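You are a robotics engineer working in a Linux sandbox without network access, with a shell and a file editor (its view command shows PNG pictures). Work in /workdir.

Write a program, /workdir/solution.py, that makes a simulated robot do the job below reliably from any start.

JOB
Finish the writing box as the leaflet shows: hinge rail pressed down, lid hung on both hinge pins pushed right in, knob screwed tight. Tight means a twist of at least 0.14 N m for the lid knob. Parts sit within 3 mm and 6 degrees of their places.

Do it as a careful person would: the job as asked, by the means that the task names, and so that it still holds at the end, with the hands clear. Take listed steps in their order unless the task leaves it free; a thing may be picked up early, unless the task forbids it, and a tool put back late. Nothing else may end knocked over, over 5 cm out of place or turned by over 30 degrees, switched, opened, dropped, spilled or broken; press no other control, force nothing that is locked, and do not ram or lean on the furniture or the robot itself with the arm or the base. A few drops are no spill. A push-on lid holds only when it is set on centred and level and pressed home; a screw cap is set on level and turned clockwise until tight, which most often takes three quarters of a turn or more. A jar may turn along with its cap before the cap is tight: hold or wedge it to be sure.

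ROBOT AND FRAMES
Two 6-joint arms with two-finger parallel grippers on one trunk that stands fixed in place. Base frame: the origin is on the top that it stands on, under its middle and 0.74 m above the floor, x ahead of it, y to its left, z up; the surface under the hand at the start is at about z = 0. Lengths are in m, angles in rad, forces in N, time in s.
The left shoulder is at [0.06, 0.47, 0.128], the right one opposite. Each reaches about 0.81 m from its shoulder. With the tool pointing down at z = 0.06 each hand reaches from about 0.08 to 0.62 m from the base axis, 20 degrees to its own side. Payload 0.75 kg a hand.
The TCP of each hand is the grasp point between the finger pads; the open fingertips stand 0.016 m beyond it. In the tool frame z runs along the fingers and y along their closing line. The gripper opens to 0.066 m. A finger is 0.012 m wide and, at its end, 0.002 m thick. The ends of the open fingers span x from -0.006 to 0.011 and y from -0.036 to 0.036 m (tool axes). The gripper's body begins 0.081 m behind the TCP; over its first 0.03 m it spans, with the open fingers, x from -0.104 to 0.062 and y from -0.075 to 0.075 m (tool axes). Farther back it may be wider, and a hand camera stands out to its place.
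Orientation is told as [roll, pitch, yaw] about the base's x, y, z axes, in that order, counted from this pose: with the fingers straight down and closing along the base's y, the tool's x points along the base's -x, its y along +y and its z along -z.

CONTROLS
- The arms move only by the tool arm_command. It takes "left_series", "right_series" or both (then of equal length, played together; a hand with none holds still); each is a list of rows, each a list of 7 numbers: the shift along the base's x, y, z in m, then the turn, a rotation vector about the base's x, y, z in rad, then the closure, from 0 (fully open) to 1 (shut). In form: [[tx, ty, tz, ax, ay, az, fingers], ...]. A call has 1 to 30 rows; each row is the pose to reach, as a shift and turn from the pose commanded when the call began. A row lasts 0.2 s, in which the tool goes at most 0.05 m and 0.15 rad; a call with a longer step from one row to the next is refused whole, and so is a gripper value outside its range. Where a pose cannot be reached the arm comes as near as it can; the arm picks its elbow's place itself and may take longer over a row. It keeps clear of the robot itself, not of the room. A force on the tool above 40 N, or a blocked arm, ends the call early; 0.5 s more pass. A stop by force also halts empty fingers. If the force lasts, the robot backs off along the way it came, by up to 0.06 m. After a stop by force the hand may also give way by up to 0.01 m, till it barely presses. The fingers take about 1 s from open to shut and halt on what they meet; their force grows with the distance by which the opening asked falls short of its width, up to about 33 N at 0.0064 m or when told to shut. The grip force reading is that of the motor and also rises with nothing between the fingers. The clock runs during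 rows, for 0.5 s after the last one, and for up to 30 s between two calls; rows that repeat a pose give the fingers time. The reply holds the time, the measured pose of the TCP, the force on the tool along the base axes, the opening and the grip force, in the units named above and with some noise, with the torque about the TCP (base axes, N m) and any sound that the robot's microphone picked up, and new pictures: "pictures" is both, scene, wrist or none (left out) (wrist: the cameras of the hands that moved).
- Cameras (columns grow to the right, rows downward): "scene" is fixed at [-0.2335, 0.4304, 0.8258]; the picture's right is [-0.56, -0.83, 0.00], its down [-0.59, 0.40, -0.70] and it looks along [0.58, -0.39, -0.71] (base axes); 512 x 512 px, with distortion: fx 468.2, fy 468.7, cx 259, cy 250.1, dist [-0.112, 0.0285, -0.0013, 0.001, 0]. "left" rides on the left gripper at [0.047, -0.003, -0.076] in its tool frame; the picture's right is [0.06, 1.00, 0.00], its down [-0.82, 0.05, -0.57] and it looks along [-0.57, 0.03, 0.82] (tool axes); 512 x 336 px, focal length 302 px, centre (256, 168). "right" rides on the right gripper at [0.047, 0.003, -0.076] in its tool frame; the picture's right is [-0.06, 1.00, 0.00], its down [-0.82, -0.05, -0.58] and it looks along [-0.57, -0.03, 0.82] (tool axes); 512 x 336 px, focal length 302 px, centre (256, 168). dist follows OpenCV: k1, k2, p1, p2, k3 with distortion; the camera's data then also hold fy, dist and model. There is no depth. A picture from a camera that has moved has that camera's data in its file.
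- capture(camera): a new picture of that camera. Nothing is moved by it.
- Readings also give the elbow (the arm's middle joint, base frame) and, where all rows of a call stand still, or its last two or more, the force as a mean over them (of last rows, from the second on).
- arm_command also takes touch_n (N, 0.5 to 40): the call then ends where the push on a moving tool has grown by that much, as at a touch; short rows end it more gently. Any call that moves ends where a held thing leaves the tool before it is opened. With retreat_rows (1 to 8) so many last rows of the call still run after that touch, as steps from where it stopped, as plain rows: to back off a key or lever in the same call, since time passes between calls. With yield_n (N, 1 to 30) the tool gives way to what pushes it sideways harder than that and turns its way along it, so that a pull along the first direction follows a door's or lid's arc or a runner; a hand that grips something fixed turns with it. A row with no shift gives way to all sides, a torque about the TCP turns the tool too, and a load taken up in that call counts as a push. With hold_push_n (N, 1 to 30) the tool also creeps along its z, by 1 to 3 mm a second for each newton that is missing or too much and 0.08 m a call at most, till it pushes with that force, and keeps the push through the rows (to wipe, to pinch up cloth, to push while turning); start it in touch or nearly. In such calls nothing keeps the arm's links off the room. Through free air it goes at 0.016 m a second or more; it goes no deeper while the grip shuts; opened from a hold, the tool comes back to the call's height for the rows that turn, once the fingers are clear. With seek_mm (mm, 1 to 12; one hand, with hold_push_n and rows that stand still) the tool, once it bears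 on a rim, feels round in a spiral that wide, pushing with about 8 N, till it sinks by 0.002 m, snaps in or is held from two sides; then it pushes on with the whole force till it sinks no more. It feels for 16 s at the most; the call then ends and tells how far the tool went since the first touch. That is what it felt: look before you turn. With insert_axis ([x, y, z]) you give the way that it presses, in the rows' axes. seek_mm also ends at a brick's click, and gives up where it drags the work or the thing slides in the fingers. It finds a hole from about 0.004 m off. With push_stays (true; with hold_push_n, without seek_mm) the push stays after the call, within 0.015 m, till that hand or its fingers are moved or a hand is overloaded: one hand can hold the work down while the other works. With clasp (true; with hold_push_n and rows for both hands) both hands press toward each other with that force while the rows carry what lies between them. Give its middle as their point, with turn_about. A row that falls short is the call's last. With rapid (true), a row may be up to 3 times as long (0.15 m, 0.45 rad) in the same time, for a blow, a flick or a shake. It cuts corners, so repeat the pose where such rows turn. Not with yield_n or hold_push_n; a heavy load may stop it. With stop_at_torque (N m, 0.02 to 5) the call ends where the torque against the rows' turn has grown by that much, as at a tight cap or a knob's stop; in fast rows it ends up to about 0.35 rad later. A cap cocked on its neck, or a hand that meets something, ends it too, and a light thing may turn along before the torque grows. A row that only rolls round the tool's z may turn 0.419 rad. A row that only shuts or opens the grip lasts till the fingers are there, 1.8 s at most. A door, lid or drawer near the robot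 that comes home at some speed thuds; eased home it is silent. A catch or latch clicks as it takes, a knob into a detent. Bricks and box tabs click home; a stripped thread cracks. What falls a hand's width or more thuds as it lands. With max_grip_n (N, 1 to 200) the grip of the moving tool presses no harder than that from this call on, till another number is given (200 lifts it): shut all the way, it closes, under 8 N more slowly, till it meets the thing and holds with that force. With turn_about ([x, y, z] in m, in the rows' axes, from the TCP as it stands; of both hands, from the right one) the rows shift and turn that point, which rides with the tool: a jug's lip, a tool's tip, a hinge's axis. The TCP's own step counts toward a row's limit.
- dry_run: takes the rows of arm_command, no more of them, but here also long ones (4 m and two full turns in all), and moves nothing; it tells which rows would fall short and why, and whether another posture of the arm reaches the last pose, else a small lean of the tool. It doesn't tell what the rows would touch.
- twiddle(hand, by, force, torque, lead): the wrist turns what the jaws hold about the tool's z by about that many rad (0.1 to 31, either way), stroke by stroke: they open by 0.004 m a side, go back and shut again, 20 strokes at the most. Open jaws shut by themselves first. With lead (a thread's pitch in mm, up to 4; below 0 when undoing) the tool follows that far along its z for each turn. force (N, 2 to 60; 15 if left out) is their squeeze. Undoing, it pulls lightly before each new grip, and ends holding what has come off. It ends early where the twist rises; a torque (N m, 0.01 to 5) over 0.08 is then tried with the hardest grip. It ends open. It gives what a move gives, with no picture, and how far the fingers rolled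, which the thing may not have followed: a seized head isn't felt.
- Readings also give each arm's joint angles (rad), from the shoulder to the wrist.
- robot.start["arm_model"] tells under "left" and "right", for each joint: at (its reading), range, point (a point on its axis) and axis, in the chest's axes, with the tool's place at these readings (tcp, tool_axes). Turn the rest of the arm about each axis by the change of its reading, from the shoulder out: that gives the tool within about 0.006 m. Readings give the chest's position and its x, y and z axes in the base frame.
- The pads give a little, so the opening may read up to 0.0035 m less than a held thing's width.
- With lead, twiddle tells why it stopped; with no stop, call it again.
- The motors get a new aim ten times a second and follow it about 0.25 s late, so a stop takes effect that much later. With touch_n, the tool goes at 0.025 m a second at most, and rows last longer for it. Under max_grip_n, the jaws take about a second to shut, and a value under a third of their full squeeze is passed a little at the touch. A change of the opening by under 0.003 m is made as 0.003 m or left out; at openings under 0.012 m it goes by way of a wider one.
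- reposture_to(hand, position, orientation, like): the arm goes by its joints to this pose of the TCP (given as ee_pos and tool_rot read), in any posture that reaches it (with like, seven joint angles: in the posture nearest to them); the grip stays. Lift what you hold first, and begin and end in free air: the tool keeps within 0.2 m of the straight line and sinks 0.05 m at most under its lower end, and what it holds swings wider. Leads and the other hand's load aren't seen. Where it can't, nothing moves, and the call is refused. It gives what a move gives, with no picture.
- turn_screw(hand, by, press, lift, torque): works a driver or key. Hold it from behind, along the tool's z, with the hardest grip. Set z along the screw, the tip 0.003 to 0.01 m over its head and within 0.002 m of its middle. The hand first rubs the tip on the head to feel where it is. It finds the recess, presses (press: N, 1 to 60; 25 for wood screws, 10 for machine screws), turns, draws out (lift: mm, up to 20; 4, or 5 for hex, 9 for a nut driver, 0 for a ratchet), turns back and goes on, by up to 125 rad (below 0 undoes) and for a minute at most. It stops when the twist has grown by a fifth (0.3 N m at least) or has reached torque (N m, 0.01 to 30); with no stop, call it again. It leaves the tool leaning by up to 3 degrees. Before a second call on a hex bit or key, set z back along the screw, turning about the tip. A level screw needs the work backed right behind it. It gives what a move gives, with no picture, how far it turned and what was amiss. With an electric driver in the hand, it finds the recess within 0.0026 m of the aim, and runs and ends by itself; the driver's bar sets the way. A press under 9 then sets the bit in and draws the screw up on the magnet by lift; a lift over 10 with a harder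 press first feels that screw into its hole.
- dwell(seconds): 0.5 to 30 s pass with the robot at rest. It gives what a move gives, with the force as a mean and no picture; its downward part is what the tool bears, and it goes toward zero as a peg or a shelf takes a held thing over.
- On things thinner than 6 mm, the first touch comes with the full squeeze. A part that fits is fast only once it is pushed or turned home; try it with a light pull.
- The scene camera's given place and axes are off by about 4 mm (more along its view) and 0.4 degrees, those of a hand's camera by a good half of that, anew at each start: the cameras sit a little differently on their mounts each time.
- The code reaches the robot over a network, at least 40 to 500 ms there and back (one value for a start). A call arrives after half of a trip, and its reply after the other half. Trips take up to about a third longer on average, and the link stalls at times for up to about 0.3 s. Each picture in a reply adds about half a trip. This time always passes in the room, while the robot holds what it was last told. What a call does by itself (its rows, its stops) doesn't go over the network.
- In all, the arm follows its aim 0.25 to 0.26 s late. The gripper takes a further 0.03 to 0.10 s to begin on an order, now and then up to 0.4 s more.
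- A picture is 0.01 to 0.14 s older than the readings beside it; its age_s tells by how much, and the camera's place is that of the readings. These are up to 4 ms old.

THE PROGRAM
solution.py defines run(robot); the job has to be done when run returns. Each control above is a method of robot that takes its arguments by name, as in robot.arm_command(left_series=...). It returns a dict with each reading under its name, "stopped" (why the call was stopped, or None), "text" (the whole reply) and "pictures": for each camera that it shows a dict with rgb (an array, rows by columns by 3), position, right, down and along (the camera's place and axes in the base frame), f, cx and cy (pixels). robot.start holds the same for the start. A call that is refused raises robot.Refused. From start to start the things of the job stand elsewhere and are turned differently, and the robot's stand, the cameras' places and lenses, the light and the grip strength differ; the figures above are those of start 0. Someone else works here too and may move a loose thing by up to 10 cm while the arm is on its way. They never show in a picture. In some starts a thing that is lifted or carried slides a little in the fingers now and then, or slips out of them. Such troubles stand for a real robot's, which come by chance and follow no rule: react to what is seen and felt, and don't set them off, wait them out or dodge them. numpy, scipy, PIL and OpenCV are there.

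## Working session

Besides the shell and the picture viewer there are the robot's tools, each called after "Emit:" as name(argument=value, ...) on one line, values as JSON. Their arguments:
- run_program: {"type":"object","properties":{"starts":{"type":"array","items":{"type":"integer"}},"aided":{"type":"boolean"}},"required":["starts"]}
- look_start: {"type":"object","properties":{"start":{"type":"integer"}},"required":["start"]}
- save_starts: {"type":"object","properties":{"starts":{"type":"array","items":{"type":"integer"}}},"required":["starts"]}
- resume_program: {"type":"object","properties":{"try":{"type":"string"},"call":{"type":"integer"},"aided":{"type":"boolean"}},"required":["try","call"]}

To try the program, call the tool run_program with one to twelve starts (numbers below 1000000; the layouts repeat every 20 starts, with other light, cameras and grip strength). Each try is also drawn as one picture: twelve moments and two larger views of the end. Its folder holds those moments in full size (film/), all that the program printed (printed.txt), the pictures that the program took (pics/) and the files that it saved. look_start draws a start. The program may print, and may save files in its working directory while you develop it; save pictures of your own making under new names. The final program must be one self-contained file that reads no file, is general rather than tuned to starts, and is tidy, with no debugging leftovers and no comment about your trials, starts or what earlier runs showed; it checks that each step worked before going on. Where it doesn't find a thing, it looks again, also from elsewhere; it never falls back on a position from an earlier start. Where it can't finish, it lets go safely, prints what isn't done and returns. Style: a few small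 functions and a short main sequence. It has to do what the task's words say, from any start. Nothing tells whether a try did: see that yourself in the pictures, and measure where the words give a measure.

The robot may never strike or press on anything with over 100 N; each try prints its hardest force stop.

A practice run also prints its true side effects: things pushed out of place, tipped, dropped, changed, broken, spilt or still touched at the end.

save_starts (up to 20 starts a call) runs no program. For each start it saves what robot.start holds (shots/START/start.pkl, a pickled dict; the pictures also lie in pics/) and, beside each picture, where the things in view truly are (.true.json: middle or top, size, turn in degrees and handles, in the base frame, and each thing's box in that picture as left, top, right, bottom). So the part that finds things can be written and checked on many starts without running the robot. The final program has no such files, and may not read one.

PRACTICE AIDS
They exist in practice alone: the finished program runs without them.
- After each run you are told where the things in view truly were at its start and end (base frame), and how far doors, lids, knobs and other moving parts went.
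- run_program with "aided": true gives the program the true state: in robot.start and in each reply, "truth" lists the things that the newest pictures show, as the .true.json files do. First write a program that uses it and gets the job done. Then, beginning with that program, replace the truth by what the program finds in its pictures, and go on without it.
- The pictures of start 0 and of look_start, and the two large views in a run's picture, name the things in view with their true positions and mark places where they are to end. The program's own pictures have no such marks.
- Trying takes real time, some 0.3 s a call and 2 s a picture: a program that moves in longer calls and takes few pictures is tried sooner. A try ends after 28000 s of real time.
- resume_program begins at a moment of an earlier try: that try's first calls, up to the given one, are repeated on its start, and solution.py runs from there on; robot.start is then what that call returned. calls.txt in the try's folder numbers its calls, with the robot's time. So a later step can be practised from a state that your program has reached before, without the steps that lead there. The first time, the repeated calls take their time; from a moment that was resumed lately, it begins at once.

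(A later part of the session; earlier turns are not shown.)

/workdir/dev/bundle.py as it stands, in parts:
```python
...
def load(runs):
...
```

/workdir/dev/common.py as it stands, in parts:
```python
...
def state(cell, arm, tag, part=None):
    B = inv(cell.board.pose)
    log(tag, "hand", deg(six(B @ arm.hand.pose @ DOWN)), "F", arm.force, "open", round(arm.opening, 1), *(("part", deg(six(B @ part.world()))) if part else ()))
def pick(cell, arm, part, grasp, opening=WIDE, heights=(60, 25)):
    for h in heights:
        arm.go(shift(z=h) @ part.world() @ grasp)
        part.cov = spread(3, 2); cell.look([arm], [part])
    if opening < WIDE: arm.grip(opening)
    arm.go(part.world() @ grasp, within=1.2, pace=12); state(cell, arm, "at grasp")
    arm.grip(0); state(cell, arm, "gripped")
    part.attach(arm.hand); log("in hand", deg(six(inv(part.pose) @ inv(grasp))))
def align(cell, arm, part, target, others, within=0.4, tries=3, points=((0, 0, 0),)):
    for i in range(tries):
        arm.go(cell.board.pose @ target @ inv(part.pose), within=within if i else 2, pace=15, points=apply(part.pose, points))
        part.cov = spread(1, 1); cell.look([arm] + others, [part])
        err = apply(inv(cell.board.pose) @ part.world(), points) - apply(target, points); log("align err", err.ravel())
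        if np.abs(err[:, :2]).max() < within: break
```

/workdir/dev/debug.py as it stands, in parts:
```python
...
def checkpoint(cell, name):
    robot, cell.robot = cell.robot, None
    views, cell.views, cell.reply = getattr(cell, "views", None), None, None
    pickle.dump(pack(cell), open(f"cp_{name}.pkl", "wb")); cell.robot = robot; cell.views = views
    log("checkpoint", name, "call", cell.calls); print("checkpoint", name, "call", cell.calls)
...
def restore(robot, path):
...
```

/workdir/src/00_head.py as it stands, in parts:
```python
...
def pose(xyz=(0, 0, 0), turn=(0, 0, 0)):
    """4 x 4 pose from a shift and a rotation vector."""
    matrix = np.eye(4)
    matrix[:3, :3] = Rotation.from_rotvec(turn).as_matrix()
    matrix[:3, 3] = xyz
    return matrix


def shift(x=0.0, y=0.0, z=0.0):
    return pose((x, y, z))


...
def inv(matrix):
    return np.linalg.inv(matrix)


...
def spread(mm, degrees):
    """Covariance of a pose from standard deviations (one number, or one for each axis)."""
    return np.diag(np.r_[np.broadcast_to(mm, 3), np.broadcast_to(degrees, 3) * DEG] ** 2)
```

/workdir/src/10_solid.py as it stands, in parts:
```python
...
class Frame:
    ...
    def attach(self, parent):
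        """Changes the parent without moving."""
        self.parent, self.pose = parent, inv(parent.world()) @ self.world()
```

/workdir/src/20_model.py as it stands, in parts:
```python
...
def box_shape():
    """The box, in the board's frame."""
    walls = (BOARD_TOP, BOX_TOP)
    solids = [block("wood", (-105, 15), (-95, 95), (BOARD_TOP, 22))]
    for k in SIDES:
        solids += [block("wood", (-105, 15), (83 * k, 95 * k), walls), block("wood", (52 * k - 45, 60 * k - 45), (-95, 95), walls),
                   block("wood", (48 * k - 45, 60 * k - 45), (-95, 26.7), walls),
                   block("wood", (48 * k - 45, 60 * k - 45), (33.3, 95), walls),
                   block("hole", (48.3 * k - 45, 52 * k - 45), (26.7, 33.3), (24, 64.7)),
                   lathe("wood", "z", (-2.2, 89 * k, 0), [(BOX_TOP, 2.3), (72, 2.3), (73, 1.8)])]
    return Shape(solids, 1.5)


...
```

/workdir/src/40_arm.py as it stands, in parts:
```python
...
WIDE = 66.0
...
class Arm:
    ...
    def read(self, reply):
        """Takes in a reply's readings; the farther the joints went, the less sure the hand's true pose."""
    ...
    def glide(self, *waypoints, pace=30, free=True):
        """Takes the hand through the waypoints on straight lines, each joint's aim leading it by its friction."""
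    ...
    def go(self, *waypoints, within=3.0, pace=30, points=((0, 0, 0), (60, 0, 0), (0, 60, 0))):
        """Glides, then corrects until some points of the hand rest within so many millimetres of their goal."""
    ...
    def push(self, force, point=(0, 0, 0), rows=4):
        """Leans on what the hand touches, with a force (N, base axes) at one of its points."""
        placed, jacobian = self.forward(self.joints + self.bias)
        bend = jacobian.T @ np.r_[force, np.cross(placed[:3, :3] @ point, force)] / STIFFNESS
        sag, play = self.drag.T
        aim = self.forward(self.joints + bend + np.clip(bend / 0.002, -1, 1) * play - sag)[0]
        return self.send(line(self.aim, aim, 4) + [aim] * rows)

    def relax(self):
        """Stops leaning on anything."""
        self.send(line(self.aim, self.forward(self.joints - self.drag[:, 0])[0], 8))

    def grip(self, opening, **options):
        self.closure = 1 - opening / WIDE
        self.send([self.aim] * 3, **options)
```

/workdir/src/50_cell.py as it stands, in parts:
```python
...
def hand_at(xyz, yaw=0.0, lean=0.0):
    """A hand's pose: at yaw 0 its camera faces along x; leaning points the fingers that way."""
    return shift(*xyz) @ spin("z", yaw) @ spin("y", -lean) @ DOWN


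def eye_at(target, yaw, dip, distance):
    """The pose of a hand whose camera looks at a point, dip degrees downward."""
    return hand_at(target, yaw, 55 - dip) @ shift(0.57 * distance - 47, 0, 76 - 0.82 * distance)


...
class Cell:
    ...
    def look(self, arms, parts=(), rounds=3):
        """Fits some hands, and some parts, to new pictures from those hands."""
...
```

```bash
cd /workdir; cat src/50_cell.py dev/mk.sh dev/debug.py dev/common.py dev/e3.py dev/lib.py
```

```text
# ---------------------------------------------------------------- the workplace

def hand_at(xyz, yaw=0.0, lean=0.0):
    """A hand's pose: at yaw 0 its camera faces along x; leaning points the fingers that way."""
    return shift(*xyz) @ spin("z", yaw) @ spin("y", -lean) @ DOWN


def eye_at(target, yaw, dip, distance):
    """The pose of a hand whose camera looks at a point, dip degrees downward."""
    return hand_at(target, yaw, 55 - dip) @ shift(0.57 * distance - 47, 0, 76 - 0.82 * distance)


def share(tally, body):
    """How many of a body's edge points were found in all views, and what share of them that is."""
    found, sought = sum((count for (_, seen), count in tally.items() if seen is body), np.zeros(2))
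    return found, found / max(sought, 1)


class Cell:
    """The robot and all that is known of the things round it."""

    def __init__(self, robot):
        self.robot = robot
        self.left, self.right = self.arms = [Arm(self, side) for side in ("left", "right")]
        self.scene = Frame("scene", None, camera_pose(robot.start["pictures"]["scene"]), cov=spread((3, 3, 6), 0.3))
        self.board = Frame("board", None, np.eye(4), bench_shape())
        self.box = Frame("box", self.board, np.eye(4), box_shape())
        self.partition = Frame("partition", self.board, shift(-65, 290, 18), partition_shape())
        self.rail = Frame("hinge rail", self.board, shift(66.2, -250, 27.2), rail_shape())
        self.lid = Frame("lid", self.board, shift(-2, -250, 35.2), lid_shape())
        self.pins = [Frame("left pin", self.board, shift(30.2, 218, 33.2), pin_shape()),
                     Frame("right pin", self.board, shift(90.2, 170.5, 33.2) @ spin("z", 180), pin_shape())]
        self.knob = Frame("knob", self.board, shift(-45, 190, BOARD_TOP), knob_shape())
        self.rest = Frame("pen rest", self.board, shift(90, 302.3, 23), rest_shape())
        self.all_parts = [self.partition, self.rail, self.lid, *self.pins, self.knob, self.rest]
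        self.parts = [part for part in self.all_parts if part not in (self.lid, self.knob)]

    def call(self, control, **arguments):
        reply = getattr(self.robot, control)(**arguments)
        for arm in self.arms:
            arm.read(reply)
        return reply

    def view(self, camera):
        return View(camera, self.robot.capture(camera=camera.name)["pictures"][camera.name])

    def bodies(self):
        return [self.board, self.box, *self.parts] + [frame for arm in self.arms for frame in (arm.hand, *arm.fingers)]

    def look(self, arms, parts=(), rounds=3):
        """Fits some hands, and some parts, to new pictures from those hands."""
        self.views = [self.view(arm.camera) for arm in arms]
        free = [arm.hand for arm in arms] + list(parts)
        tally = fit(self.views, self.bodies(), free, [self.board, self.box, *self.parts], rounds)
        for arm in arms:
            arm.rebias()
        return tally


def outline(x, y, gap):
    """Points round a rectangle with these half sides, and the outward direction at each."""
    rows = [(along, y * k, 0, 0, k, 0) for along in np.arange(gap - x, x, gap) for k in SIDES]
    rows += [(x * k, along, 0, k, 0, 0) for along in np.arange(gap - y, y, gap) for k in SIDES]
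    return np.split(np.array(rows, float), 2, axis=1)


def find_board(cell, view):
    """Places the board where it stands out warm from the table and the box bright from the board; tells if that fits."""
    centres = np.array([(x, y, 0) for x in range(180, 480, 6) for y in range(-180, 180, 6)])
    (edge, outward), (rim, beyond) = outline(160, 360, 25), outline(54, 89, 10)
    pairs = [(edge - 12 * outward + (0, 0, 8), edge + 12 * outward + (0, 0, 8), (1, 0, -1)),
             (rim + (-45, 0, BOX_TOP), rim + 30 * beyond + (-45, 0, 40), (0.5, 0.5, 0))]
    best = []
    for yaw in range(-24, 25, 3):
        scores = 0
        for *points, weights in pairs:
            inner, outer = (np.log(view.sample(view.pixels(centres[:, None] + apply(spin("z", yaw), p))).clip(0) + 10) for p in points)
            scores = scores + np.clip((inner - outer) @ weights, -0.2, 0.6).sum(1)
        best.append((scores.max(), yaw, *centres[scores.argmax(), :2]))
    _, yaw, x, y = max(best)
    cell.board.pose, cell.board.cov = shift(x, y) @ spin("z", yaw), spread((10, 10, 0.01), (0.001, 0.001, 2))
    tally = fit([view], cell.bodies(), [cell.board], [cell.board, cell.box], rounds=4)
    return share(tally, cell.board)[1] + share(tally, cell.box)[1] > 1.0


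def calibrate_camera(arm):
    """Finds how the camera sits on the hand, from the outlines of the fingers at two openings."""
    views, fingers = [], []
    for opening in (WIDE, 40):
        arm.grip(opening)
        views.append(arm.cell.view(arm.camera))
        fingers.append([Frame("finger", arm.hand, finger.pose, finger.shape) for finger in arm.fingers])
    arm.grip(WIDE)
    for view, pair in zip(views, fingers):
        fit([view], [arm.cell.board, arm.cell.box, *arm.cell.parts, *pair], [arm.camera], pair, rounds=4)
#!/bin/bash
# usage: mk.sh [experiment file]  - builds solution.py
cd /workdir
if [ -z "$1" ]; then cat src/*.py > solution.py; else cat src/[0-8]*.py dev/debug.py dev/common.py $1 > solution.py; fi
python3 -m py_compile solution.py && wc -l solution.py


# ================================================================ development only
import pickle, time, os, sys
np.set_printoptions(precision=2, suppress=True, linewidth=200)
LOG = open("log.txt", "w", buffering=1)
NLOOK = [0]
def log(*a): print(*a, file=LOG)
def deg(e): return np.r_[e[:3], e[3:] / DEG]
def overlay(view, bodies, sc=2, wanted=None):
    im = cv2.resize((255 * (np.clip(view.rgb[..., ::-1], 0, 255) / 255) ** 0.8).astype(np.uint8), None, fx=sc, fy=sc, interpolation=cv2.INTER_CUBIC)
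    e = Edges(view, bodies, wanted or bodies, gap=4.0)
    if len(e.pixels):
        e.measure(3)
        ok = np.minimum(2 * match(e.place, e.strength, np.zeros(len(e.place)), 1.0).max(1), 1) > 0.5
        for p, g in zip(e.pixels, ok):
            cv2.circle(im, tuple(int(v) for v in np.round(((p + .5) * sc - .5) * 16)), 14, (0, 255, 0) if g else (255, 0, 255), -1, cv2.LINE_AA, 4)
    return im
_look = Cell.look
def look(self, arms, parts=(), *a, **k):
    before = [arm.hand.pose for arm in arms]; pb = [p.pose for p in parts]
    t0 = time.time()
    tally = _look(self, arms, parts, *a, **k)
    n = NLOOK[0] = NLOOK[0] + 1
    log(f"look {n} call {self.calls} t {time.time() - t0:.1f}")
    for arm, b, v in zip(arms, before, self.views):
        log("   ", arm.side, "moved", deg(between(b, arm.hand.pose)), "sd", deg(np.sqrt(np.diag(arm.hand.cov))), " ".join(f"{body.name}:{c[0]:.0f}/{c[1]:.0f}" for (view, body), c in tally.items() if view is v))
    for p, b in zip(parts, pb):
        log("   ", p.name, "moved", deg(six(inv(b) @ p.pose)), "sd", deg(np.sqrt(np.diag(p.cov))), "at", deg(six(inv(self.board.pose) @ p.world())))
    cv2.imwrite(f"L{n:03d}.jpg", np.vstack([overlay(v, self.bodies()) for v in self.views]), [1, 88])
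    return tally
Cell.look = look
_call = Cell.call
def call(self, control, **arguments):
    self.calls = getattr(self, "calls", 0) + 1
    reply = self.reply = _call(self, control, **arguments)
    if reply.get("stopped"): log("   STOP call", self.calls, reply["stopped"])
    for l in reply["text"].split("\n"):
        if not l.startswith(("left_", "right_", "clock", "chest", "left joints", "right joints")) and l.strip() and "picture" not in l: log("   text call", self.calls, l[:300])
    return reply
Cell.call = call
_view = Cell.view
def view(self, camera):
    self.calls = getattr(self, "calls", 0) + 1
    return _view(self, camera)
Cell.view = view
def checkpoint(cell, name):
    robot, cell.robot = cell.robot, None
    views, cell.views, cell.reply = getattr(cell, "views", None), None, None
    pickle.dump(pack(cell), open(f"cp_{name}.pkl", "wb")); cell.robot = robot; cell.views = views
    log("checkpoint", name, "call", cell.calls); print("checkpoint", name, "call", cell.calls)
def frames_of(cell): return [cell.board, cell.box, cell.scene] + cell.all_parts + [f for a in cell.arms for f in (a.hand, a.camera)]
def pack(cell):
    fr = frames_of(cell)
    return dict(frames=[(f.pose, f.cov, fr.index(f.parent) if f.parent else None) for f in fr], parts=[fr.index(p) for p in cell.parts], calls=cell.calls,
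                arms=[{k: v for k, v in vars(a).items() if isinstance(v, (np.ndarray, float, int))} for a in cell.arms], start=START[0], n=NLOOK[0])
START = [None]
def restore(robot, path):
    d = pickle.load(open(path, "rb")); now = robot.start
    class Proxy:
        start = d["start"]
        def __getattr__(s, k): return getattr(robot, k)
    START[0] = d["start"]; NLOOK[0] = d["n"]
    cell = Cell(Proxy()); fr = frames_of(cell)
    for a, v in zip(cell.arms, d["arms"]): vars(a).update(v); a.read(now)
    for f, (p, c, parent) in zip(fr, d["frames"]): f.pose, f.cov, f.parent = p, c, None if parent is None else fr[parent]
    cell.parts = [fr[i] for i in d["parts"]]; cell.calls = d["calls"]
    return cell
def truth_parts(cell, robot):
    T = {t["name"]: t for t in robot.start["truth"]}
    o = np.array(T["box partition"]["centre"]) * 1000 - [-65, 290, 39]
    if "box lid" in T:
        t = T["box lid"]; cell.lid.pose = shift(*(np.array(t["centre"]) * 1000 - o)) @ spin("z", t["yaw"] + 90) @ shift(45, 0, -1.7); cell.parts.append(cell.lid)
    if "lid knob" in T:
        t = T["lid knob"]; cell.knob.pose = shift(*(np.array(t["centre"]) * 1000 - o - [0, 0, 12])); cell.parts.append(cell.knob)
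def begin(robot):
    START[0] = robot.start
    cell = Cell(robot)
    find_board(cell, View(cell.scene, robot.start["pictures"]["scene"])); truth_parts(cell, robot)
    B = cell.board.pose
    for arm, k in zip(cell.arms, (1, -1)):
        arm.go(B @ hand_at((-100, 220 * k, 230), -25 * k, -10), pace=45, within=10)
        m = arm.camera.pose
        cell.look([arm], rounds=4)
        calibrate_camera(arm); log("mount", deg(six(inv(m) @ arm.camera.pose)), deg(np.sqrt(np.diag(arm.camera.cov))))
        arm.hand.cov = spread(3, 1)
        cell.look([arm])
    return cell
def state(cell, arm, tag, part=None):
    B = inv(cell.board.pose)
    log(tag, "hand", deg(six(B @ arm.hand.pose @ DOWN)), "F", arm.force, "open", round(arm.opening, 1), *(("part", deg(six(B @ part.world()))) if part else ()))
def pick(cell, arm, part, grasp, opening=WIDE, heights=(60, 25)):
    for h in heights:
        arm.go(shift(z=h) @ part.world() @ grasp)
        part.cov = spread(3, 2); cell.look([arm], [part])
    if opening < WIDE: arm.grip(opening)
    arm.go(part.world() @ grasp, within=1.2, pace=12); state(cell, arm, "at grasp")
    arm.grip(0); state(cell, arm, "gripped")
    part.attach(arm.hand); log("in hand", deg(six(inv(part.pose) @ inv(grasp))))
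def align(cell, arm, part, target, others, within=0.4, tries=3, points=((0, 0, 0),)):
    for i in range(tries):
        arm.go(cell.board.pose @ target @ inv(part.pose), within=within if i else 2, pace=15, points=apply(part.pose, points))
        part.cov = spread(1, 1); cell.look([arm] + others, [part])
        err = apply(inv(cell.board.pose) @ part.world(), points) - apply(target, points); log("align err", err.ravel())
        if np.abs(err[:, :2]).max() < within: break
def run(robot):
    cell = begin(robot); B = cell.board.pose; L, R = cell.arms; P = cell.partition
    R.go(B @ eye_at((-45, 30, 65), 90, 30, 260), pace=45); cell.look([R])
    pick(cell, L, P, hand_at((-25, 0, 34)), 30)
    L.glide(shift(z=70) @ L.hand.pose, pace=15); state(cell, L, "lifted")
    seat = shift(-45, 30, 22); ends = ((-51, 0, 0), (51, 0, 0))
    align(cell, L, P, shift(z=60) @ seat, [R], 2, 1, ends)
    align(cell, L, P, shift(z=46) @ seat, [R], 0.35, 4, ends)
    checkpoint(cell, "p")
    for z in (42, 39, 35, 28, 20, 12, 5, 0, -3, -6):
        T = B @ shift(z=z) @ seat @ inv(P.pose)
        L.glide(T, pace=3, free=False); state(cell, L, f"z {z}", P)
        if L.hand.pose[2, 3] - T[2, 3] > 4: break
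    P.cov = spread(1, 1); cell.look([L, R], [P])
    L.push((0, 0, -20)); state(cell, L, "push", P); L.relax(); state(cell, L, "relax", P)
    L.grip(30); P.attach(cell.board); L.go(shift(z=60) @ L.hand.pose); L.grip(WIDE)
    P.cov = spread(3, 2); cell.look([L, R], [P])
    checkpoint(cell, "p_done")
import glob, json, pickle, os, sys, time
for f in sorted(glob.glob('/workdir/src/[0-8]*.py')): exec(open(f).read())
np.set_printoptions(precision=2, suppress=True, linewidth=200)
DOWN = np.diag([-1., 1, -1, 1])
def reading(d, h):
    T = np.eye(4); T[:3, :3] = Rotation.from_euler('xyz', d[h + '_tool_rot']).as_matrix() @ DOWN[:3, :3]; T[:3, 3] = np.array(d[h + '_ee_pos']) * 1000
    return T
def campose(c):
    T = np.eye(4); T[:3, :3] = Rotation.from_matrix(np.array([c['right'], c['down'], c['along']]).T).as_matrix(); T[:3, 3] = np.array(c['position']) * 1000
    return T
def overlay(view, bodies, sc=2, wanted=None, all_edges=False, crop=None, gamma=1.0):
    im = cv2.resize((255 * (np.clip(view.rgb[..., ::-1], 0, 255) / 255) ** gamma).astype(np.uint8), None, fx=sc, fy=sc, interpolation=cv2.INTER_CUBIC)
    e = Edges(view, bodies, wanted or bodies, gap=2.0 if sc > 2 else 3.0)
    if len(e.pixels):
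        e.measure(3)
        ok = np.minimum(2 * match(e.place, e.strength, np.zeros(len(e.place)), 1.0).max(1), 1) > 0.5
        for p, g in zip(e.pixels, ok):
            cv2.circle(im, tuple(int(v) for v in np.round(((p + .5) * sc - .5) * 16)), 12, (0, 255, 0) if g else (255, 0, 255), -1, cv2.LINE_AA, 4)
    if crop: im = im[int(crop[1] * sc):int(crop[3] * sc), int(crop[0] * sc):int(crop[2] * sc)]
    return im
def sheet(ims, cols, out, labels=None):
    w = max(i.shape[1] for i in ims); h = max(i.shape[0] for i in ims)
    W = np.zeros((h * ((len(ims) + cols - 1) // cols), w * cols, 3), np.uint8)
    for k, i in enumerate(ims):
        W[k // cols * h:k // cols * h + i.shape[0], k % cols * w:k % cols * w + i.shape[1]] = i
        cv2.putText(W, str(labels[k] if labels else k), (k % cols * w + 4, k // cols * h + 16), 0, .55, (0, 255, 255), 1, cv2.LINE_AA)
    cv2.imwrite(out, W)
def ortho(v, z, xr, yr, sc=4, gamma=0.8, step=10, placed=np.eye(4), axes='xyz'):
    """picture: right = first range's... rows = x, columns = y"""
    xs = np.arange(xr[0], xr[1], 1 / sc); ys = np.arange(yr[0], yr[1], 1 / sc)
    X, Y = np.meshgrid(xs, ys, indexing='ij'); P = np.zeros(X.shape + (3,))
    for a, val in zip(axes, (X, Y, z)): P[..., 'xyz'.index(a)] = val
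    px = v.pixels(P, placed); im = v.sample(px) * v.inside(px, 0)[..., None]
    im = np.ascontiguousarray((255 * (np.clip(im[..., ::-1], 0, 255) / 255) ** gamma).astype(np.uint8))
    for x in range(int(np.ceil(xr[0] / step)) * step, xr[1], step):
        for y in range(int(np.ceil(yr[0] / step)) * step, yr[1], step):
            cv2.circle(im, (int((y - yr[0]) * sc), int((x - xr[0]) * sc)), 1, (0, 255, 0), -1)
        cv2.putText(im, str(x), (0, int((x - xr[0]) * sc) + 4), 0, .38, (255, 255, 0))
    for y in range(int(np.ceil(yr[0] / step)) * step, yr[1], step):
        cv2.putText(im, str(y), (int((y - yr[0]) * sc) - 10, im.shape[0] - 4), 0, .38, (255, 255, 0))
    return im
```

View /workdir/start0/pics/000_scene.png

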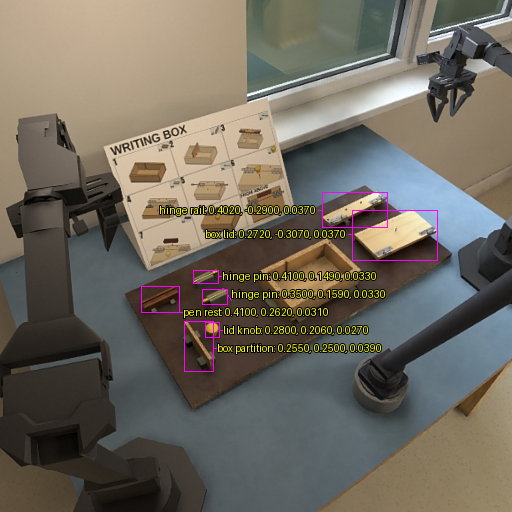

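```bash
cd /workdir; ls runs/013_start1 runs/013_start1/film; cat runs/013_start1/log.txt | cut -c1-260; ls pics shots/1 shots/1/pics; python3 -c "
import json
for t in json.load(open('shots/1/pics/000_scene.true.json')): print(t)
" 2>&1 | cut -c1-400
```

```text
runs/013_start1:
L001.jpg
L002.jpg
L003.jpg
L004.jpg
L005.jpg
L006.jpg
L007.jpg
L008.jpg
L009.jpg
L010.jpg
L011.jpg
L012.jpg
L013.jpg
L014.jpg
calls.txt
cp_p.pkl
cp_p_done.pkl
film
film.png
log.txt
pics
printed.txt
solution.py

runs/013_start1/film:
00_0s.png
01_12s.png
02_23s.png
03_29s.png
04_42s.png
05_56s.png
06_70s.png
07_84s.png
08_95s.png
09_102s.png
10_117s.png
11_127s.png
look 1 call 2 t 0.7
    left moved [ 3.22 -4.19 -2.64 -1.21 -0.21  0.95] sd [0.24 0.25 0.21 0.06 0.07 0.03] board:527/571 box:191/222 partition:91/95 left pin:10/27 right pin:10/28 pen rest:46/52 knob:30/31
mount [-0.92  0.08  2.32 -0.03  0.08  0.08] [0.16 0.12 0.1  0.08 0.09 0.03]
look 2 call 8 t 0.7
    left moved [-0.61  1.24  2.15 -0.11  0.09  0.06] sd [0.24 0.25 0.21 0.06 0.07 0.03] board:542/563 box:173/220 partition:90/95 left pin:16/27 right pin:21/28 pen rest:52/61 knob:25/31
look 3 call 10 t 0.7
    right moved [ 2.58 -4.12  2.47  0.77  2.48 -4.58] sd [0.24 0.34 0.21 0.07 0.07 0.05] board:315/324 box:141/153 hinge rail:208/226 lid:322/336
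mount [-0.7  -1.26 -1.86  0.09 -0.17 -0.04] [0.2  0.13 0.11 0.08 0.11 0.04]
look 4 call 16 t 0.6
    right moved [ 1.43  1.64 -1.08  0.14  0.04 -0.02] sd [0.23 0.32 0.19 0.07 0.07 0.04] board:315/319 box:133/150 hinge rail:212/219 lid:332/342
look 5 call 19 t 0.7
    right moved [-4.14  2.12  0.65  0.15  0.82  0.19] sd [0.06 0.1  0.11 0.04 0.02 0.02] board:245/270 box:491/644 partition:46/48 left pin:16/18 right pin:12/12 pen rest:40/46 knob:16/22
look 6 call 21 t 0.6
    left moved [ 0.26 -0.62 -0.09 -0.04  0.09  0.01] sd [0.07 0.1  0.18 0.05 0.05 0.03] board:496/523 partition:111/148 left pin:20/30 right pin:24/30 pen rest:141/184 knob:30/55
    partition moved [-0.43 -0.91 -0.1  -0.82 -2.2   0.47] sd [1.1  0.83 1.32 1.14 1.12 0.16] at [-65.43 289.09  17.9   -0.82  -2.2    0.47]
look 7 call 23 t 0.7
    left moved [-0.08  0.08  0.29  0.04  0.05 -0.09] sd [0.05 0.06 0.13 0.04 0.04 0.02] board:462/506 partition:117/157 left pin:29/35 right pin:27/33 pen rest:169/222 knob:30/69
    partition moved [-0.36  1.44 -0.56  1.24 -0.91 -0.74] sd [0.69 0.27 0.76 0.37 0.64 0.11] at [-65.78 290.52  17.31   0.44  -3.12  -0.24]
at grasp hand [-92.67 290.62  51.28   0.44  -3.28   0.14] F [ 0.1  0.  -1. ] open 30.0
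gripped hand [-92.75 290.22  51.29   0.32  -3.17  -0.03] F [ 0.43 -0.4   0.91] open 4.8
in hand [-0.05 -0.12  1.42 -0.11 -0.05  0.21]
lifted hand [-92.98 289.95 121.26   0.14  -2.99  -0.25] F [ 0.2 -0.6 -0.2] open 4.8
look 8 call 33 t 1.7
    left moved [-0.46 -0.56  1.09 -0.19 -0.17  0.13] sd [0.07 0.18 0.11 0.11 0.06 0.05] board:15/15 box:154/160 partition:89/156
    right moved [ 0.09 -0.05 -0.22 -0.04 -0.02  0.02] sd [0.07 0.11 0.11 0.04 0.04 0.03] board:144/170 box:397/520 partition:50/100 right pin:9/11 pen rest:35/40
    partition moved [-1.29  0.1  -1.24  0.04  1.86  0.1 ] sd [0.21 0.18 0.19 0.26 0.18 0.09] at [-45.63  29.59  80.56  -0.27   1.58   0.17]
align err [-0.61 -0.56 -0.03 -0.65 -0.25 -2.85]
look 9 call 36 t 1.6
    left moved [ 0.18  0.27 -0.25 -0.03 -0.01 -0.05] sd [0.06 0.13 0.17 0.15 0.06 0.06] board:15/15 box:139/149 partition:92/156
    right moved [ 0.09 -0.05 -0.01  0.03  0.01  0.01] sd [0.06 0.09 0.1  0.03 0.02 0.02] board:195/221 box:393/504 partition:43/93 right pin:9/11 pen rest:41/45 knob:6/9
    partition moved [ 1.03 -0.64 -0.42 -0.9   1.01  0.22] sd [0.19 0.14 0.19 0.22 0.17 0.08] at [-43.73  29.93  68.05  -1.03   0.94   0.21]
align err [ 1.28 -0.25  0.89  1.26  0.12 -0.78]
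look 10 call 41 t 1.5
    left moved [-0.02  0.19  0.11 -0.09  0.03 -0.02] sd [0.06 0.14 0.16 0.15 0.06 0.05] board:15/15 box:155/173 partition:99/145
    right moved [ 0.06  0.02  0.04 -0.04 -0.02  0.01] sd [0.06 0.09 0.11 0.04 0.03 0.03] board:194/220 box:384/500 partition:42/94 right pin:9/11 pen rest:41/45 knob:5/9
    partition moved [ 1.38 -0.49 -0.48 -0.69  0.35  0.11] sd [0.15 0.14 0.16 0.21 0.13 0.07] at [-43.66  29.66  67.62  -0.79   0.31   0.17]
align err [ 1.34 -0.49 -0.1   1.34 -0.19 -0.66]
look 11 call 46 t 1.5
    left moved [ 0.09  0.05  0.2  -0.14 -0.05  0.02] sd [0.06 0.14 0.16 0.14 0.06 0.05] board:15/15 box:170/198 partition:89/132
    right moved [-0.09 -0.08 -0.02  0.01 -0.02  0.01] sd [0.06 0.1  0.11 0.04 0.03 0.03] board:201/227 box:383/502 partition:49/93 right pin:9/11 pen rest:41/45 knob:5/9
    partition moved [ 0.16  0.27 -0.18  0.29 -0.09 -0.11] sd [0.14 0.2  0.16 0.3  0.13 0.07] at [-44.44  30.28  68.03   0.05  -0.11  -0.  ]
align err [ 0.56  0.29 -0.07  0.56  0.28  0.12]
look 12 call 55 t 1.6
    left moved [-0.08 -0.45  0.04 -0.09 -0.02 -0.03] sd [0.05 0.16 0.17 0.15 0.06 0.05] board:15/15 box:177/229 partition:105/155
    right moved [ 0.03 -0.05 -0.17 -0.05  0.06 -0.04] sd [0.06 0.1  0.11 0.04 0.03 0.03] board:199/223 box:383/502 partition:44/93 right pin:9/11 pen rest:41/45 knob:4/9
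    partition moved [-0.08 -0.05  0.08  0.    0.05  0.07] sd [0.14 0.14 0.15 0.21 0.13 0.07] at [-45.49  29.43  68.19  -0.16   0.1    0.03]
align err [-0.49 -0.59  0.28 -0.49 -0.54  0.1 ]
checkpoint p call 55
z 42 hand [-73.74  29.97 101.36   1.04  -3.26  -0.16] F [-0.3  1.4 -1.1] open 4.8 part [-45.42  29.88  65.14  -0.1   -0.02   0.04]
z 39 hand [-73.74  29.67  98.67   1.03  -3.22  -0.5 ] F [-1.   0.9 -1.7] open 4.8 part [-45.45  29.41  62.43  -0.1    0.03  -0.29]
z 35 hand [-72.73  29.58  94.07   1.04  -3.44  -0.14] F [-0.5  1.5 -1.3] open 4.8 part [-44.31  29.49  57.94  -0.1   -0.19   0.06]
z 28 hand [-72.82  30.08  86.88   1.04  -3.33  -0.24] F [-0.6  2.4 -2.3] open 4.8 part [-44.46  29.95  50.69  -0.1   -0.08  -0.03]
z 20 hand [-73.21  30.28  78.7    0.93  -3.33  -0.22] F [-0.3  1.8 -1. ] open 4.8 part [-44.85  30.09  42.52  -0.21  -0.09  -0.02]
z 12 hand [-72.91  29.59  72.31   0.93  -3.56  -0.15] F [0.6 0.2 0.7] open 4.8 part [-44.41  29.43  36.24  -0.21  -0.31   0.05]
z 5 hand [-72.98  29.69  65.84   0.7   -3.45  -0.08] F [ 0.6 -2.3  0.7] open 4.8 part [-44.55  29.41  29.72  -0.44  -0.2    0.12]
z 0 hand [-73.08  29.99  60.33   0.93  -3.46  -0.29] F [ 0.5 -0.5 -0.2] open 4.8 part [-44.65  29.76  24.21  -0.21  -0.21  -0.09]
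z -3 hand [-73.17  29.99  56.05   0.82  -3.45  -0.17] F [ 0.6  1.3 -2.1] open 4.8 part [-44.73  29.75  19.92  -0.32  -0.21   0.03]
z -6 hand [-72.86  29.29  56.17   0.64  -3.4   -0.17] F [ 0.6 -0.9  1.7] open 4.8 part [-44.45  28.93  20.02  -0.49  -0.15   0.02]
look 13 call 67 t 2.0
    left moved [-0.15  0.39 -0.64  0.5   0.04  0.03] sd [0.04 0.04 0.08 0.11 0.04 0.04] board:14/15 box:218/368 partition:71/93
    right moved [-0.36  0.79 -0.08 -0.02 -0.04 -0.05] sd [0.07 0.11 0.12 0.04 0.03 0.03] board:192/218 box:439/565 partition:53/65 left pin:18/19 right pin:10/12 pen rest:40/46
    partition moved [ 0.02 -0.56  2.19 -0.81  0.06  0.03] sd [1.   0.47 0.24 0.63 0.46 0.13] at [-44.61  29.08  21.55  -0.81  -0.05   0.08]
push hand [-73.21  29.97  53.41   1.32  -3.3   -0.04] F [-0.11  0.21 17.61] open 4.8 part [-44.85  29.55  19.4   -0.64   0.01   0.21]
relax hand [-73.31  29.87  53.41   1.32  -3.3   -0.04] F [ 1.3 -2.9  4.5] open 4.8 part [-44.95  29.45  19.4   -0.64   0.01   0.21]
look 14 call 74 t 1.6
    left moved [ 0.05  0.43  0.16 -0.19 -0.05 -0.1 ] sd [0.06 0.12 0.14 0.08 0.05 0.04] board:104/104 box:352/408 partition:66/67 right pin:5/5
    right moved [ 0.1  -0.25 -0.03  0.01 -0.02  0.02] sd [0.06 0.1  0.12 0.04 0.03 0.02] board:226/251 box:465/601 partition:72/74 left pin:18/19 right pin:10/12 pen rest:41/45 knob:11/22
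    partition moved [-0.    0.23  1.6   0.24  0.07  0.18] sd [3.   1.14 0.18 1.55 0.34 0.15] at [-44.95  29.8   21.1   -0.4    0.08   0.39]
checkpoint p_done call 74
pics:
o.png

shots/1:
pics
start.pkl

shots/1/pics:
000_left.json
000_left.png
000_left.true.json
000_right.json
000_right.png
000_right.true.json
000_scene.json
000_scene.png
000_scene.true.json
time_s
things
```

View /workdir/runs/013_start1/L004.jpg

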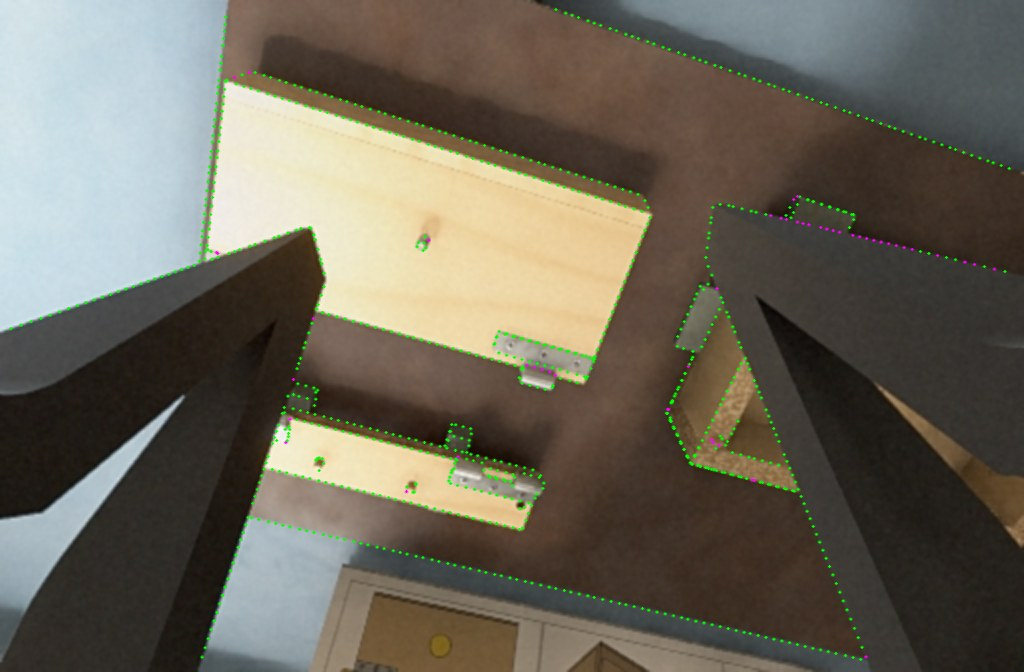

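```bash
cd /workdir; python3 -c "
import json
for t in json.load(open('shots/1/pics/000_scene.true.json'))['things']: print(t)
" 2>&1 | cut -c1-300; ls runs/003_start0/pics | head -80 | tr '\n' ' '
```

```text
{'name': 'box partition', 'centre': [0.255, 0.3, 0.039], 'size': [0.006, 0.103, 0.042], 'yaw': -90.0, 'tilt': 0, 'foot_top_z': [0.018, 0.06], 'box': [144, 318, 178, 368]}
{'name': 'box lid', 'centre': [0.274, -0.24, 0.037], 'size': [0.19, 0.099, 0.037], 'yaw': -90.0, 'tilt': 0, 'foot_top_z': [0.018, 0.055], 'box': [319, 165, 409, 240]}
{'name': 'pen rest', 'centre': [0.41, 0.312, 0.031], 'size': [0.08, 0.02, 0.015], 'yaw': -90.0, 'tilt': 0, 'foot_top_z': [0.023, 0.038], 'box': [97, 273, 137, 305]}
{'name': 'hinge pin', 'centre': [0.35, 0.209, 0.033], 'size': [0.01, 0.01, 0.064], 'yaw': 0.0, 'tilt': 90, 'foot_top_z': [0.028, 0.039], 'box': [161, 274, 188, 292]}
{'name': 'hinge pin', 'centre': [0.41, 0.199, 0.033], 'size': [0.01, 0.01, 0.064], 'yaw': 180.0, 'tilt': 90, 'foot_top_z': [0.028, 0.039], 'box': [151, 250, 178, 268]}
{'name': 'hinge rail', 'centre': [0.402, -0.24, 0.037], 'size': [0.19, 0.041, 0.019], 'yaw': -90.0, 'tilt': 0, 'foot_top_z': [0.027, 0.046], 'box': [290, 140, 364, 189]}
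{'name': 'lid knob', 'centre': [0.273, 0.261, 0.027], 'size': [0.026, 0.026, 0.024], 'yaw': -175.0, 'tilt': 0, 'foot_top_z': [0.015, 0.039], 'box': [167, 319, 181, 333]}
000_left.json 000_left.png 000_right.json 000_right.png 000_scene.json 000_scene.png 002_left.json 002_left.png 003_left.json 003_left.png 005_left.json 005_left.png 006_left.json 006_left.png 007_left.json 007_left.png 009_left.json 009_left.png 010_left.json 010_left.png 011_left.json 011_left.png 013_left.json 013_left.png 017_right.json 017_right.png 018_right.json 018_right.png 020_right.json 020_right.png 021_right.json 021_right.png 022_right.json 022_right.png 024_right.json 024_right.png 025_right.json 025_right.png 027_right.json 027_right.png 
```

```bash
cd /workdir; sed -i 's/(-95, 95), (BOARD_TOP, 22))\]/(-95, 95), (BOARD_TOP, 21))]/' src/20_model.py
python3 - <<'E'
s=open('dev/common.py').read()
s=s.replace("part.cov = spread(3, 2); cell.look([arm], [part])","part.cov = spread((3, 3, 0.5), (0.3, 0.3, 2)); cell.look([arm], [part])")
open('dev/common.py','w').write(s)
E
cat > dev/e4.py <<'E'
def run(robot):
    cell = restore(robot, "/workdir/runs/013_start1/cp_p_done.pkl"); B = cell.board.pose; L, R = cell.arms; P = cell.rail
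    L.go(B @ eye_at((-10, 70, 70), -90, 35, 230), pace=45); cell.look([L])
    pick(cell, R, P, hand_at((18.5, 0, 17), 90, 25), 52)
    R.glide(shift(z=70) @ R.hand.pose, pace=15); state(cell, R, "lifted")
    seat = shift(-21.8, 0, 65); ends = ((19.6, -89, 0), (19.6, 89, 0))
    align(cell, R, P, shift(z=30) @ seat, [L], 2, 1, ends)
    align(cell, R, P, shift(z=11) @ seat, [L], 0.35, 4, ends)
    checkpoint(cell, "r")
    for z in (8, 6, 4, 2, 0, -2, -4):
        T = B @ shift(z=z) @ seat @ inv(P.pose)
        R.glide(T, pace=3, free=False); state(cell, R, f"z {z}", P)
        if R.hand.pose[2, 3] - T[2, 3] > 3: break
    P.cov = spread(1, 1); cell.look([L, R], [P])
    for f in (10, 20, 30):
        R.push((0, 0, -f)); state(cell, R, "push", P)
    R.relax(); state(cell, R, "relax", P)
    P.cov = spread(1, 1); cell.look([L, R], [P])
    R.grip(52); P.attach(cell.board); R.go(shift(z=40) @ R.hand.pose); R.grip(WIDE)
    P.cov = spread(3, 2); cell.look([L, R], [P])
    checkpoint(cell, "r_done")
E
dev/mk.sh dev/e4.py
```

```text
830 solution.py
```

Emit:
resume_program(try="013_start1", call=74, aided=true)

```text
start 1: the program ran to its end; ended at 195 s after 37 calls; force stops 0; side effects: none; picture: runs/014_start1/film.png
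truly, at the start (base frame, m): box partition middle [0.255, 0.3, 0.039], turned -90.0 degrees; box lid middle [0.274, -0.24, 0.037], turned -90.0 degrees; pen rest middle [0.41, 0.312, 0.031], turned -90.0 degrees; hinge pin middle [0.35, 0.209, 0.033], turned 0.0 degrees; hinge pin middle [0.41, 0.199, 0.033], turned 180.0 degrees; hinge rail middle [0.402, -0.24, 0.037], turned -90.0 degrees; lid knob middle [0.273, 0.261, 0.027], turned -175.0 degrees
truly, at the end (base frame, m): box partition middle [0.274, 0.04, 0.042], turned -90.0 degrees; box lid middle [0.274, -0.24, 0.037], turned -90.0 degrees; pen rest middle [0.41, 0.312, 0.031], turned -90.0 degrees; hinge pin middle [0.35, 0.209, 0.033], turned 0.0 degrees; hinge pin middle [0.41, 0.199, 0.033], turned 180.0 degrees; hinge rail middle [0.314, 0.009, 0.075], turned -90.0 degrees; lid knob middle [0.273, 0.261, 0.027], turned -175.0 degrees; plywood writing box middle [0.275, 0.009, 0.044], turned -90.0 degrees; hinged box board middle [0.32, 0.01, 0.018], turned -90.0 degrees; writing box leaflet middle [0.608, -0.032, 0.133], turned -90.0 degrees
checkpoint r call 94
checkpoint r_done call 111
```

```bash
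cd /workdir; cut -c1-250 runs/014_start1/log.txt
```

```text
look 15 call 77 t 0.9
    left moved [ 0.41 -0.9  -0.75  0.1   0.42 -0.25] sd [0.07 0.13 0.1  0.04 0.02 0.02] board:274/307 box:492/544 partition:47/47 hinge rail:70/99 left pin:4/6 right pin:27/38 lid:26/70
look 16 call 79 t 0.8
    right moved [ 2.51  3.04 -0.37 -0.28  0.03  0.08] sd [0.11 0.16 0.15 0.07 0.02 0.03] board:272/323 box:199/239 partition:29/35 hinge rail:197/255 left pin:8/9 right pin:6/10 pen rest:24/27 lid:84/114 knob:6/6
    hinge rail moved [ 0.67 -0.8   0.25  0.1  -0.16  0.14] sd [0.13 0.33 0.32 0.15 0.24 0.1 ] at [  66.87 -250.8    27.45    0.1    -0.16    0.14]
look 17 call 81 t 1.0
    right moved [ 0.24  0.04  0.4  -0.08  0.17 -0.01] sd [0.12 0.11 0.11 0.05 0.02 0.02] board:239/289 box:226/250 partition:36/45 hinge rail:246/300 left pin:9/9 right pin:6/8 pen rest:23/24 lid:45/52
    hinge rail moved [ 0.12  0.22 -0.25  0.13 -0.03 -0.08] sd [0.09 0.25 0.2  0.1  0.2  0.06] at [  66.99 -250.58   27.19    0.23   -0.19    0.07]
at grasp hand [  85.19 -249.96   44.32   19.69  -19.89   88.57] F [1.2 1.  0.2] open 52.0
gripped hand [  84.99 -250.05   44.32   19.69  -19.89   88.57] F [ 0.03  0.17 -0.21] open 35.0
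in hand [-0.45  0.55  0.08 -0.01  0.04  0.06]
lifted hand [  86.46 -250.57  112.46   19.21  -19.67   88.5 ] F [ 2.2  1.6 -0.6] open 35.0
look 18 call 91 t 1.9
    right moved [-1.57 -2.63  2.74  0.49  0.08  0.28] sd [0.1  0.11 0.1  0.04 0.03 0.04] board:119/127 box:104/137 partition:86/96 hinge rail:243/299 pen rest:39/46 knob:0/7
    left moved [-0.27  0.09  0.01  0.05  0.04  0.09] sd [0.07 0.12 0.1  0.04 0.02 0.02] board:289/329 box:397/437 partition:32/33 hinge rail:168/202 left pin:4/7 right pin:27/36 lid:12/26
    hinge rail moved [-0.46  0.63 -3.74  0.33  0.28 -0.08] sd [0.04 0.13 0.11 0.06 0.2  0.04] at [-22.87  -1.63  92.3    0.74   0.18  -0.01]
align err [-1.1  -1.63 -3.91 -1.05 -1.64 -1.62]
look 19 call 94 t 1.8
    right moved [-0.44  0.13  0.23 -0.13 -0.04 -0.02] sd [0.09 0.1  0.09 0.04 0.03 0.03] board:120/131 box:77/89 partition:90/100 hinge rail:256/311 left pin:4/4 pen rest:45/51 knob:4/14
    left moved [-0.02  0.    0.02  0.04 -0.02 -0.  ] sd [0.07 0.1  0.09 0.03 0.02 0.02] board:286/323 box:351/391 partition:31/32 hinge rail:186/208 left pin:5/7 right pin:25/35 lid:14/35
    hinge rail moved [ 0.   -0.01 -0.05  0.08 -0.06  0.06] sd [0.04 0.12 0.1  0.06 0.2  0.04] at [-22.01  -0.05  75.3    0.1   -0.19  -0.  ]
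align err [-0.21 -0.05 -0.79 -0.21 -0.05 -0.49]
checkpoint r call 94
z 8 hand [ -3.47   0.94  96.85  19.45 -19.97  88.82] F [ 0.3  1.1 -0.4] open 35.0 part [-21.82   0.94  75.84   0.52  -0.22   0.25]
z 6 hand [ -3.59  -0.65  92.7   19.15 -19.56  88.57] F [0.9 1.9 0.1] open 35.0 part [-21.99  -0.71  71.74   0.09  -0.09  -0.04]
z 4 hand [ -2.97  -0.39  92.47  19.03 -19.7   88.58] F [-1.9 -3.4 -1.1] open 35.0 part [-21.31  -0.44  71.45   0.1   -0.25  -0.06]
z 2 hand [ -3.43   0.04  92.2   19.23 -19.81  88.77] F [-1.2 -1.8  0.3] open 35.0 part [-21.78  -0.01  71.19   0.29  -0.24   0.16]
look 20 call 100 t 2.2
    left moved [ 0.07 -0.21 -0.04 -0.02  0.03  0.  ] sd [0.07 0.12 0.1  0.04 0.02 0.02] board:279/314 box:316/383 partition:33/33 hinge rail:195/214 left pin:5/6 right pin:28/37 lid:20/41
    right moved [-0.02  0.04 -0.08  0.04 -0.   -0.04] sd [0.09 0.1  0.09 0.04 0.03 0.03] board:131/147 box:63/75 partition:71/90 hinge rail:253/308 left pin:6/7 pen rest:42/51 knob:9/14
    hinge rail moved [ 0.02  0.07 -0.06 -0.2   0.02  0.05] sd [0.04 0.12 0.1  0.06 0.21 0.04] at [-21.77   0.12  71.05   0.12  -0.22   0.17]
push hand [ -3.85  -0.53  87.75  18.85 -19.51  88.79] F [1.39 2.88 5.46] open 35.0 part [-22.16  -0.66  66.67  -0.35  -0.26   0.16]
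push hand [ -3.84  -0.51  86.77  18.93 -19.42  88.81] F [ 0.43  1.59 16.85] open 35.0 part [-22.19  -0.66  65.72  -0.35  -0.16   0.2 ]
   text call 103 heard: snap
push hand [ -3.64  -0.68  84.75  18.34 -19.51  88.98] F [ 2.25  5.71 22.39] open 35.0 part [-21.82  -0.96  63.56  -0.68  -0.61   0.23]
relax hand [ -3.65  -0.7   84.71  18.16 -19.52  88.97] F [-1.3 -1.2 -2.8] open 35.0 part [-21.79  -1.01  63.48  -0.79  -0.72   0.19]
look 21 call 106 t 2.3
    left moved [ 0.31 -0.18 -0.17 -0.02  0.02  0.06] sd [0.08 0.13 0.1  0.04 0.03 0.02] board:271/307 box:305/367 partition:32/32 hinge rail:178/202 left pin:4/6 right pin:25/36 lid:21/39
    right moved [ 0.29  0.46 -0.06  0.09  0.02  0.04] sd [0.1  0.1  0.09 0.04 0.03 0.03] board:138/162 box:36/49 partition:50/66 hinge rail:281/335 left pin:13/18 pen rest:46/53 knob:15/21
    hinge rail moved [-0.11  0.36  1.72  0.78  0.71 -0.12] sd [0.04 0.12 0.1  0.06 0.21 0.04] at [-21.64  -0.14  65.15   0.07   0.01   0.11]
look 22 call 111 t 1.6
    left moved [ 0.2  -0.02 -0.09 -0.01  0.02 -0.02] sd [0.07 0.12 0.1  0.04 0.02 0.02] board:291/328 box:322/378 partition:32/32 hinge rail:184/211 left pin:4/6 right pin:25/35 lid:22/55
    right moved [ 0.58  0.14 -0.23  0.07  0.12 -0.03] sd [0.09 0.11 0.11 0.03 0.03 0.03] board:343/372 box:118/155 partition:91/107 hinge rail:221/247 left pin:23/30 right pin:19/21 pen rest:56/62 knob:14/31
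    hinge rail moved [ 0.7  -0.35 -0.15 -0.09  0.1   0.02] sd [0.1  0.11 0.13 0.08 0.27 0.06] at [-21.53  -0.36  65.4   -0.03   0.32   0.12]
checkpoint r_done call 111
```

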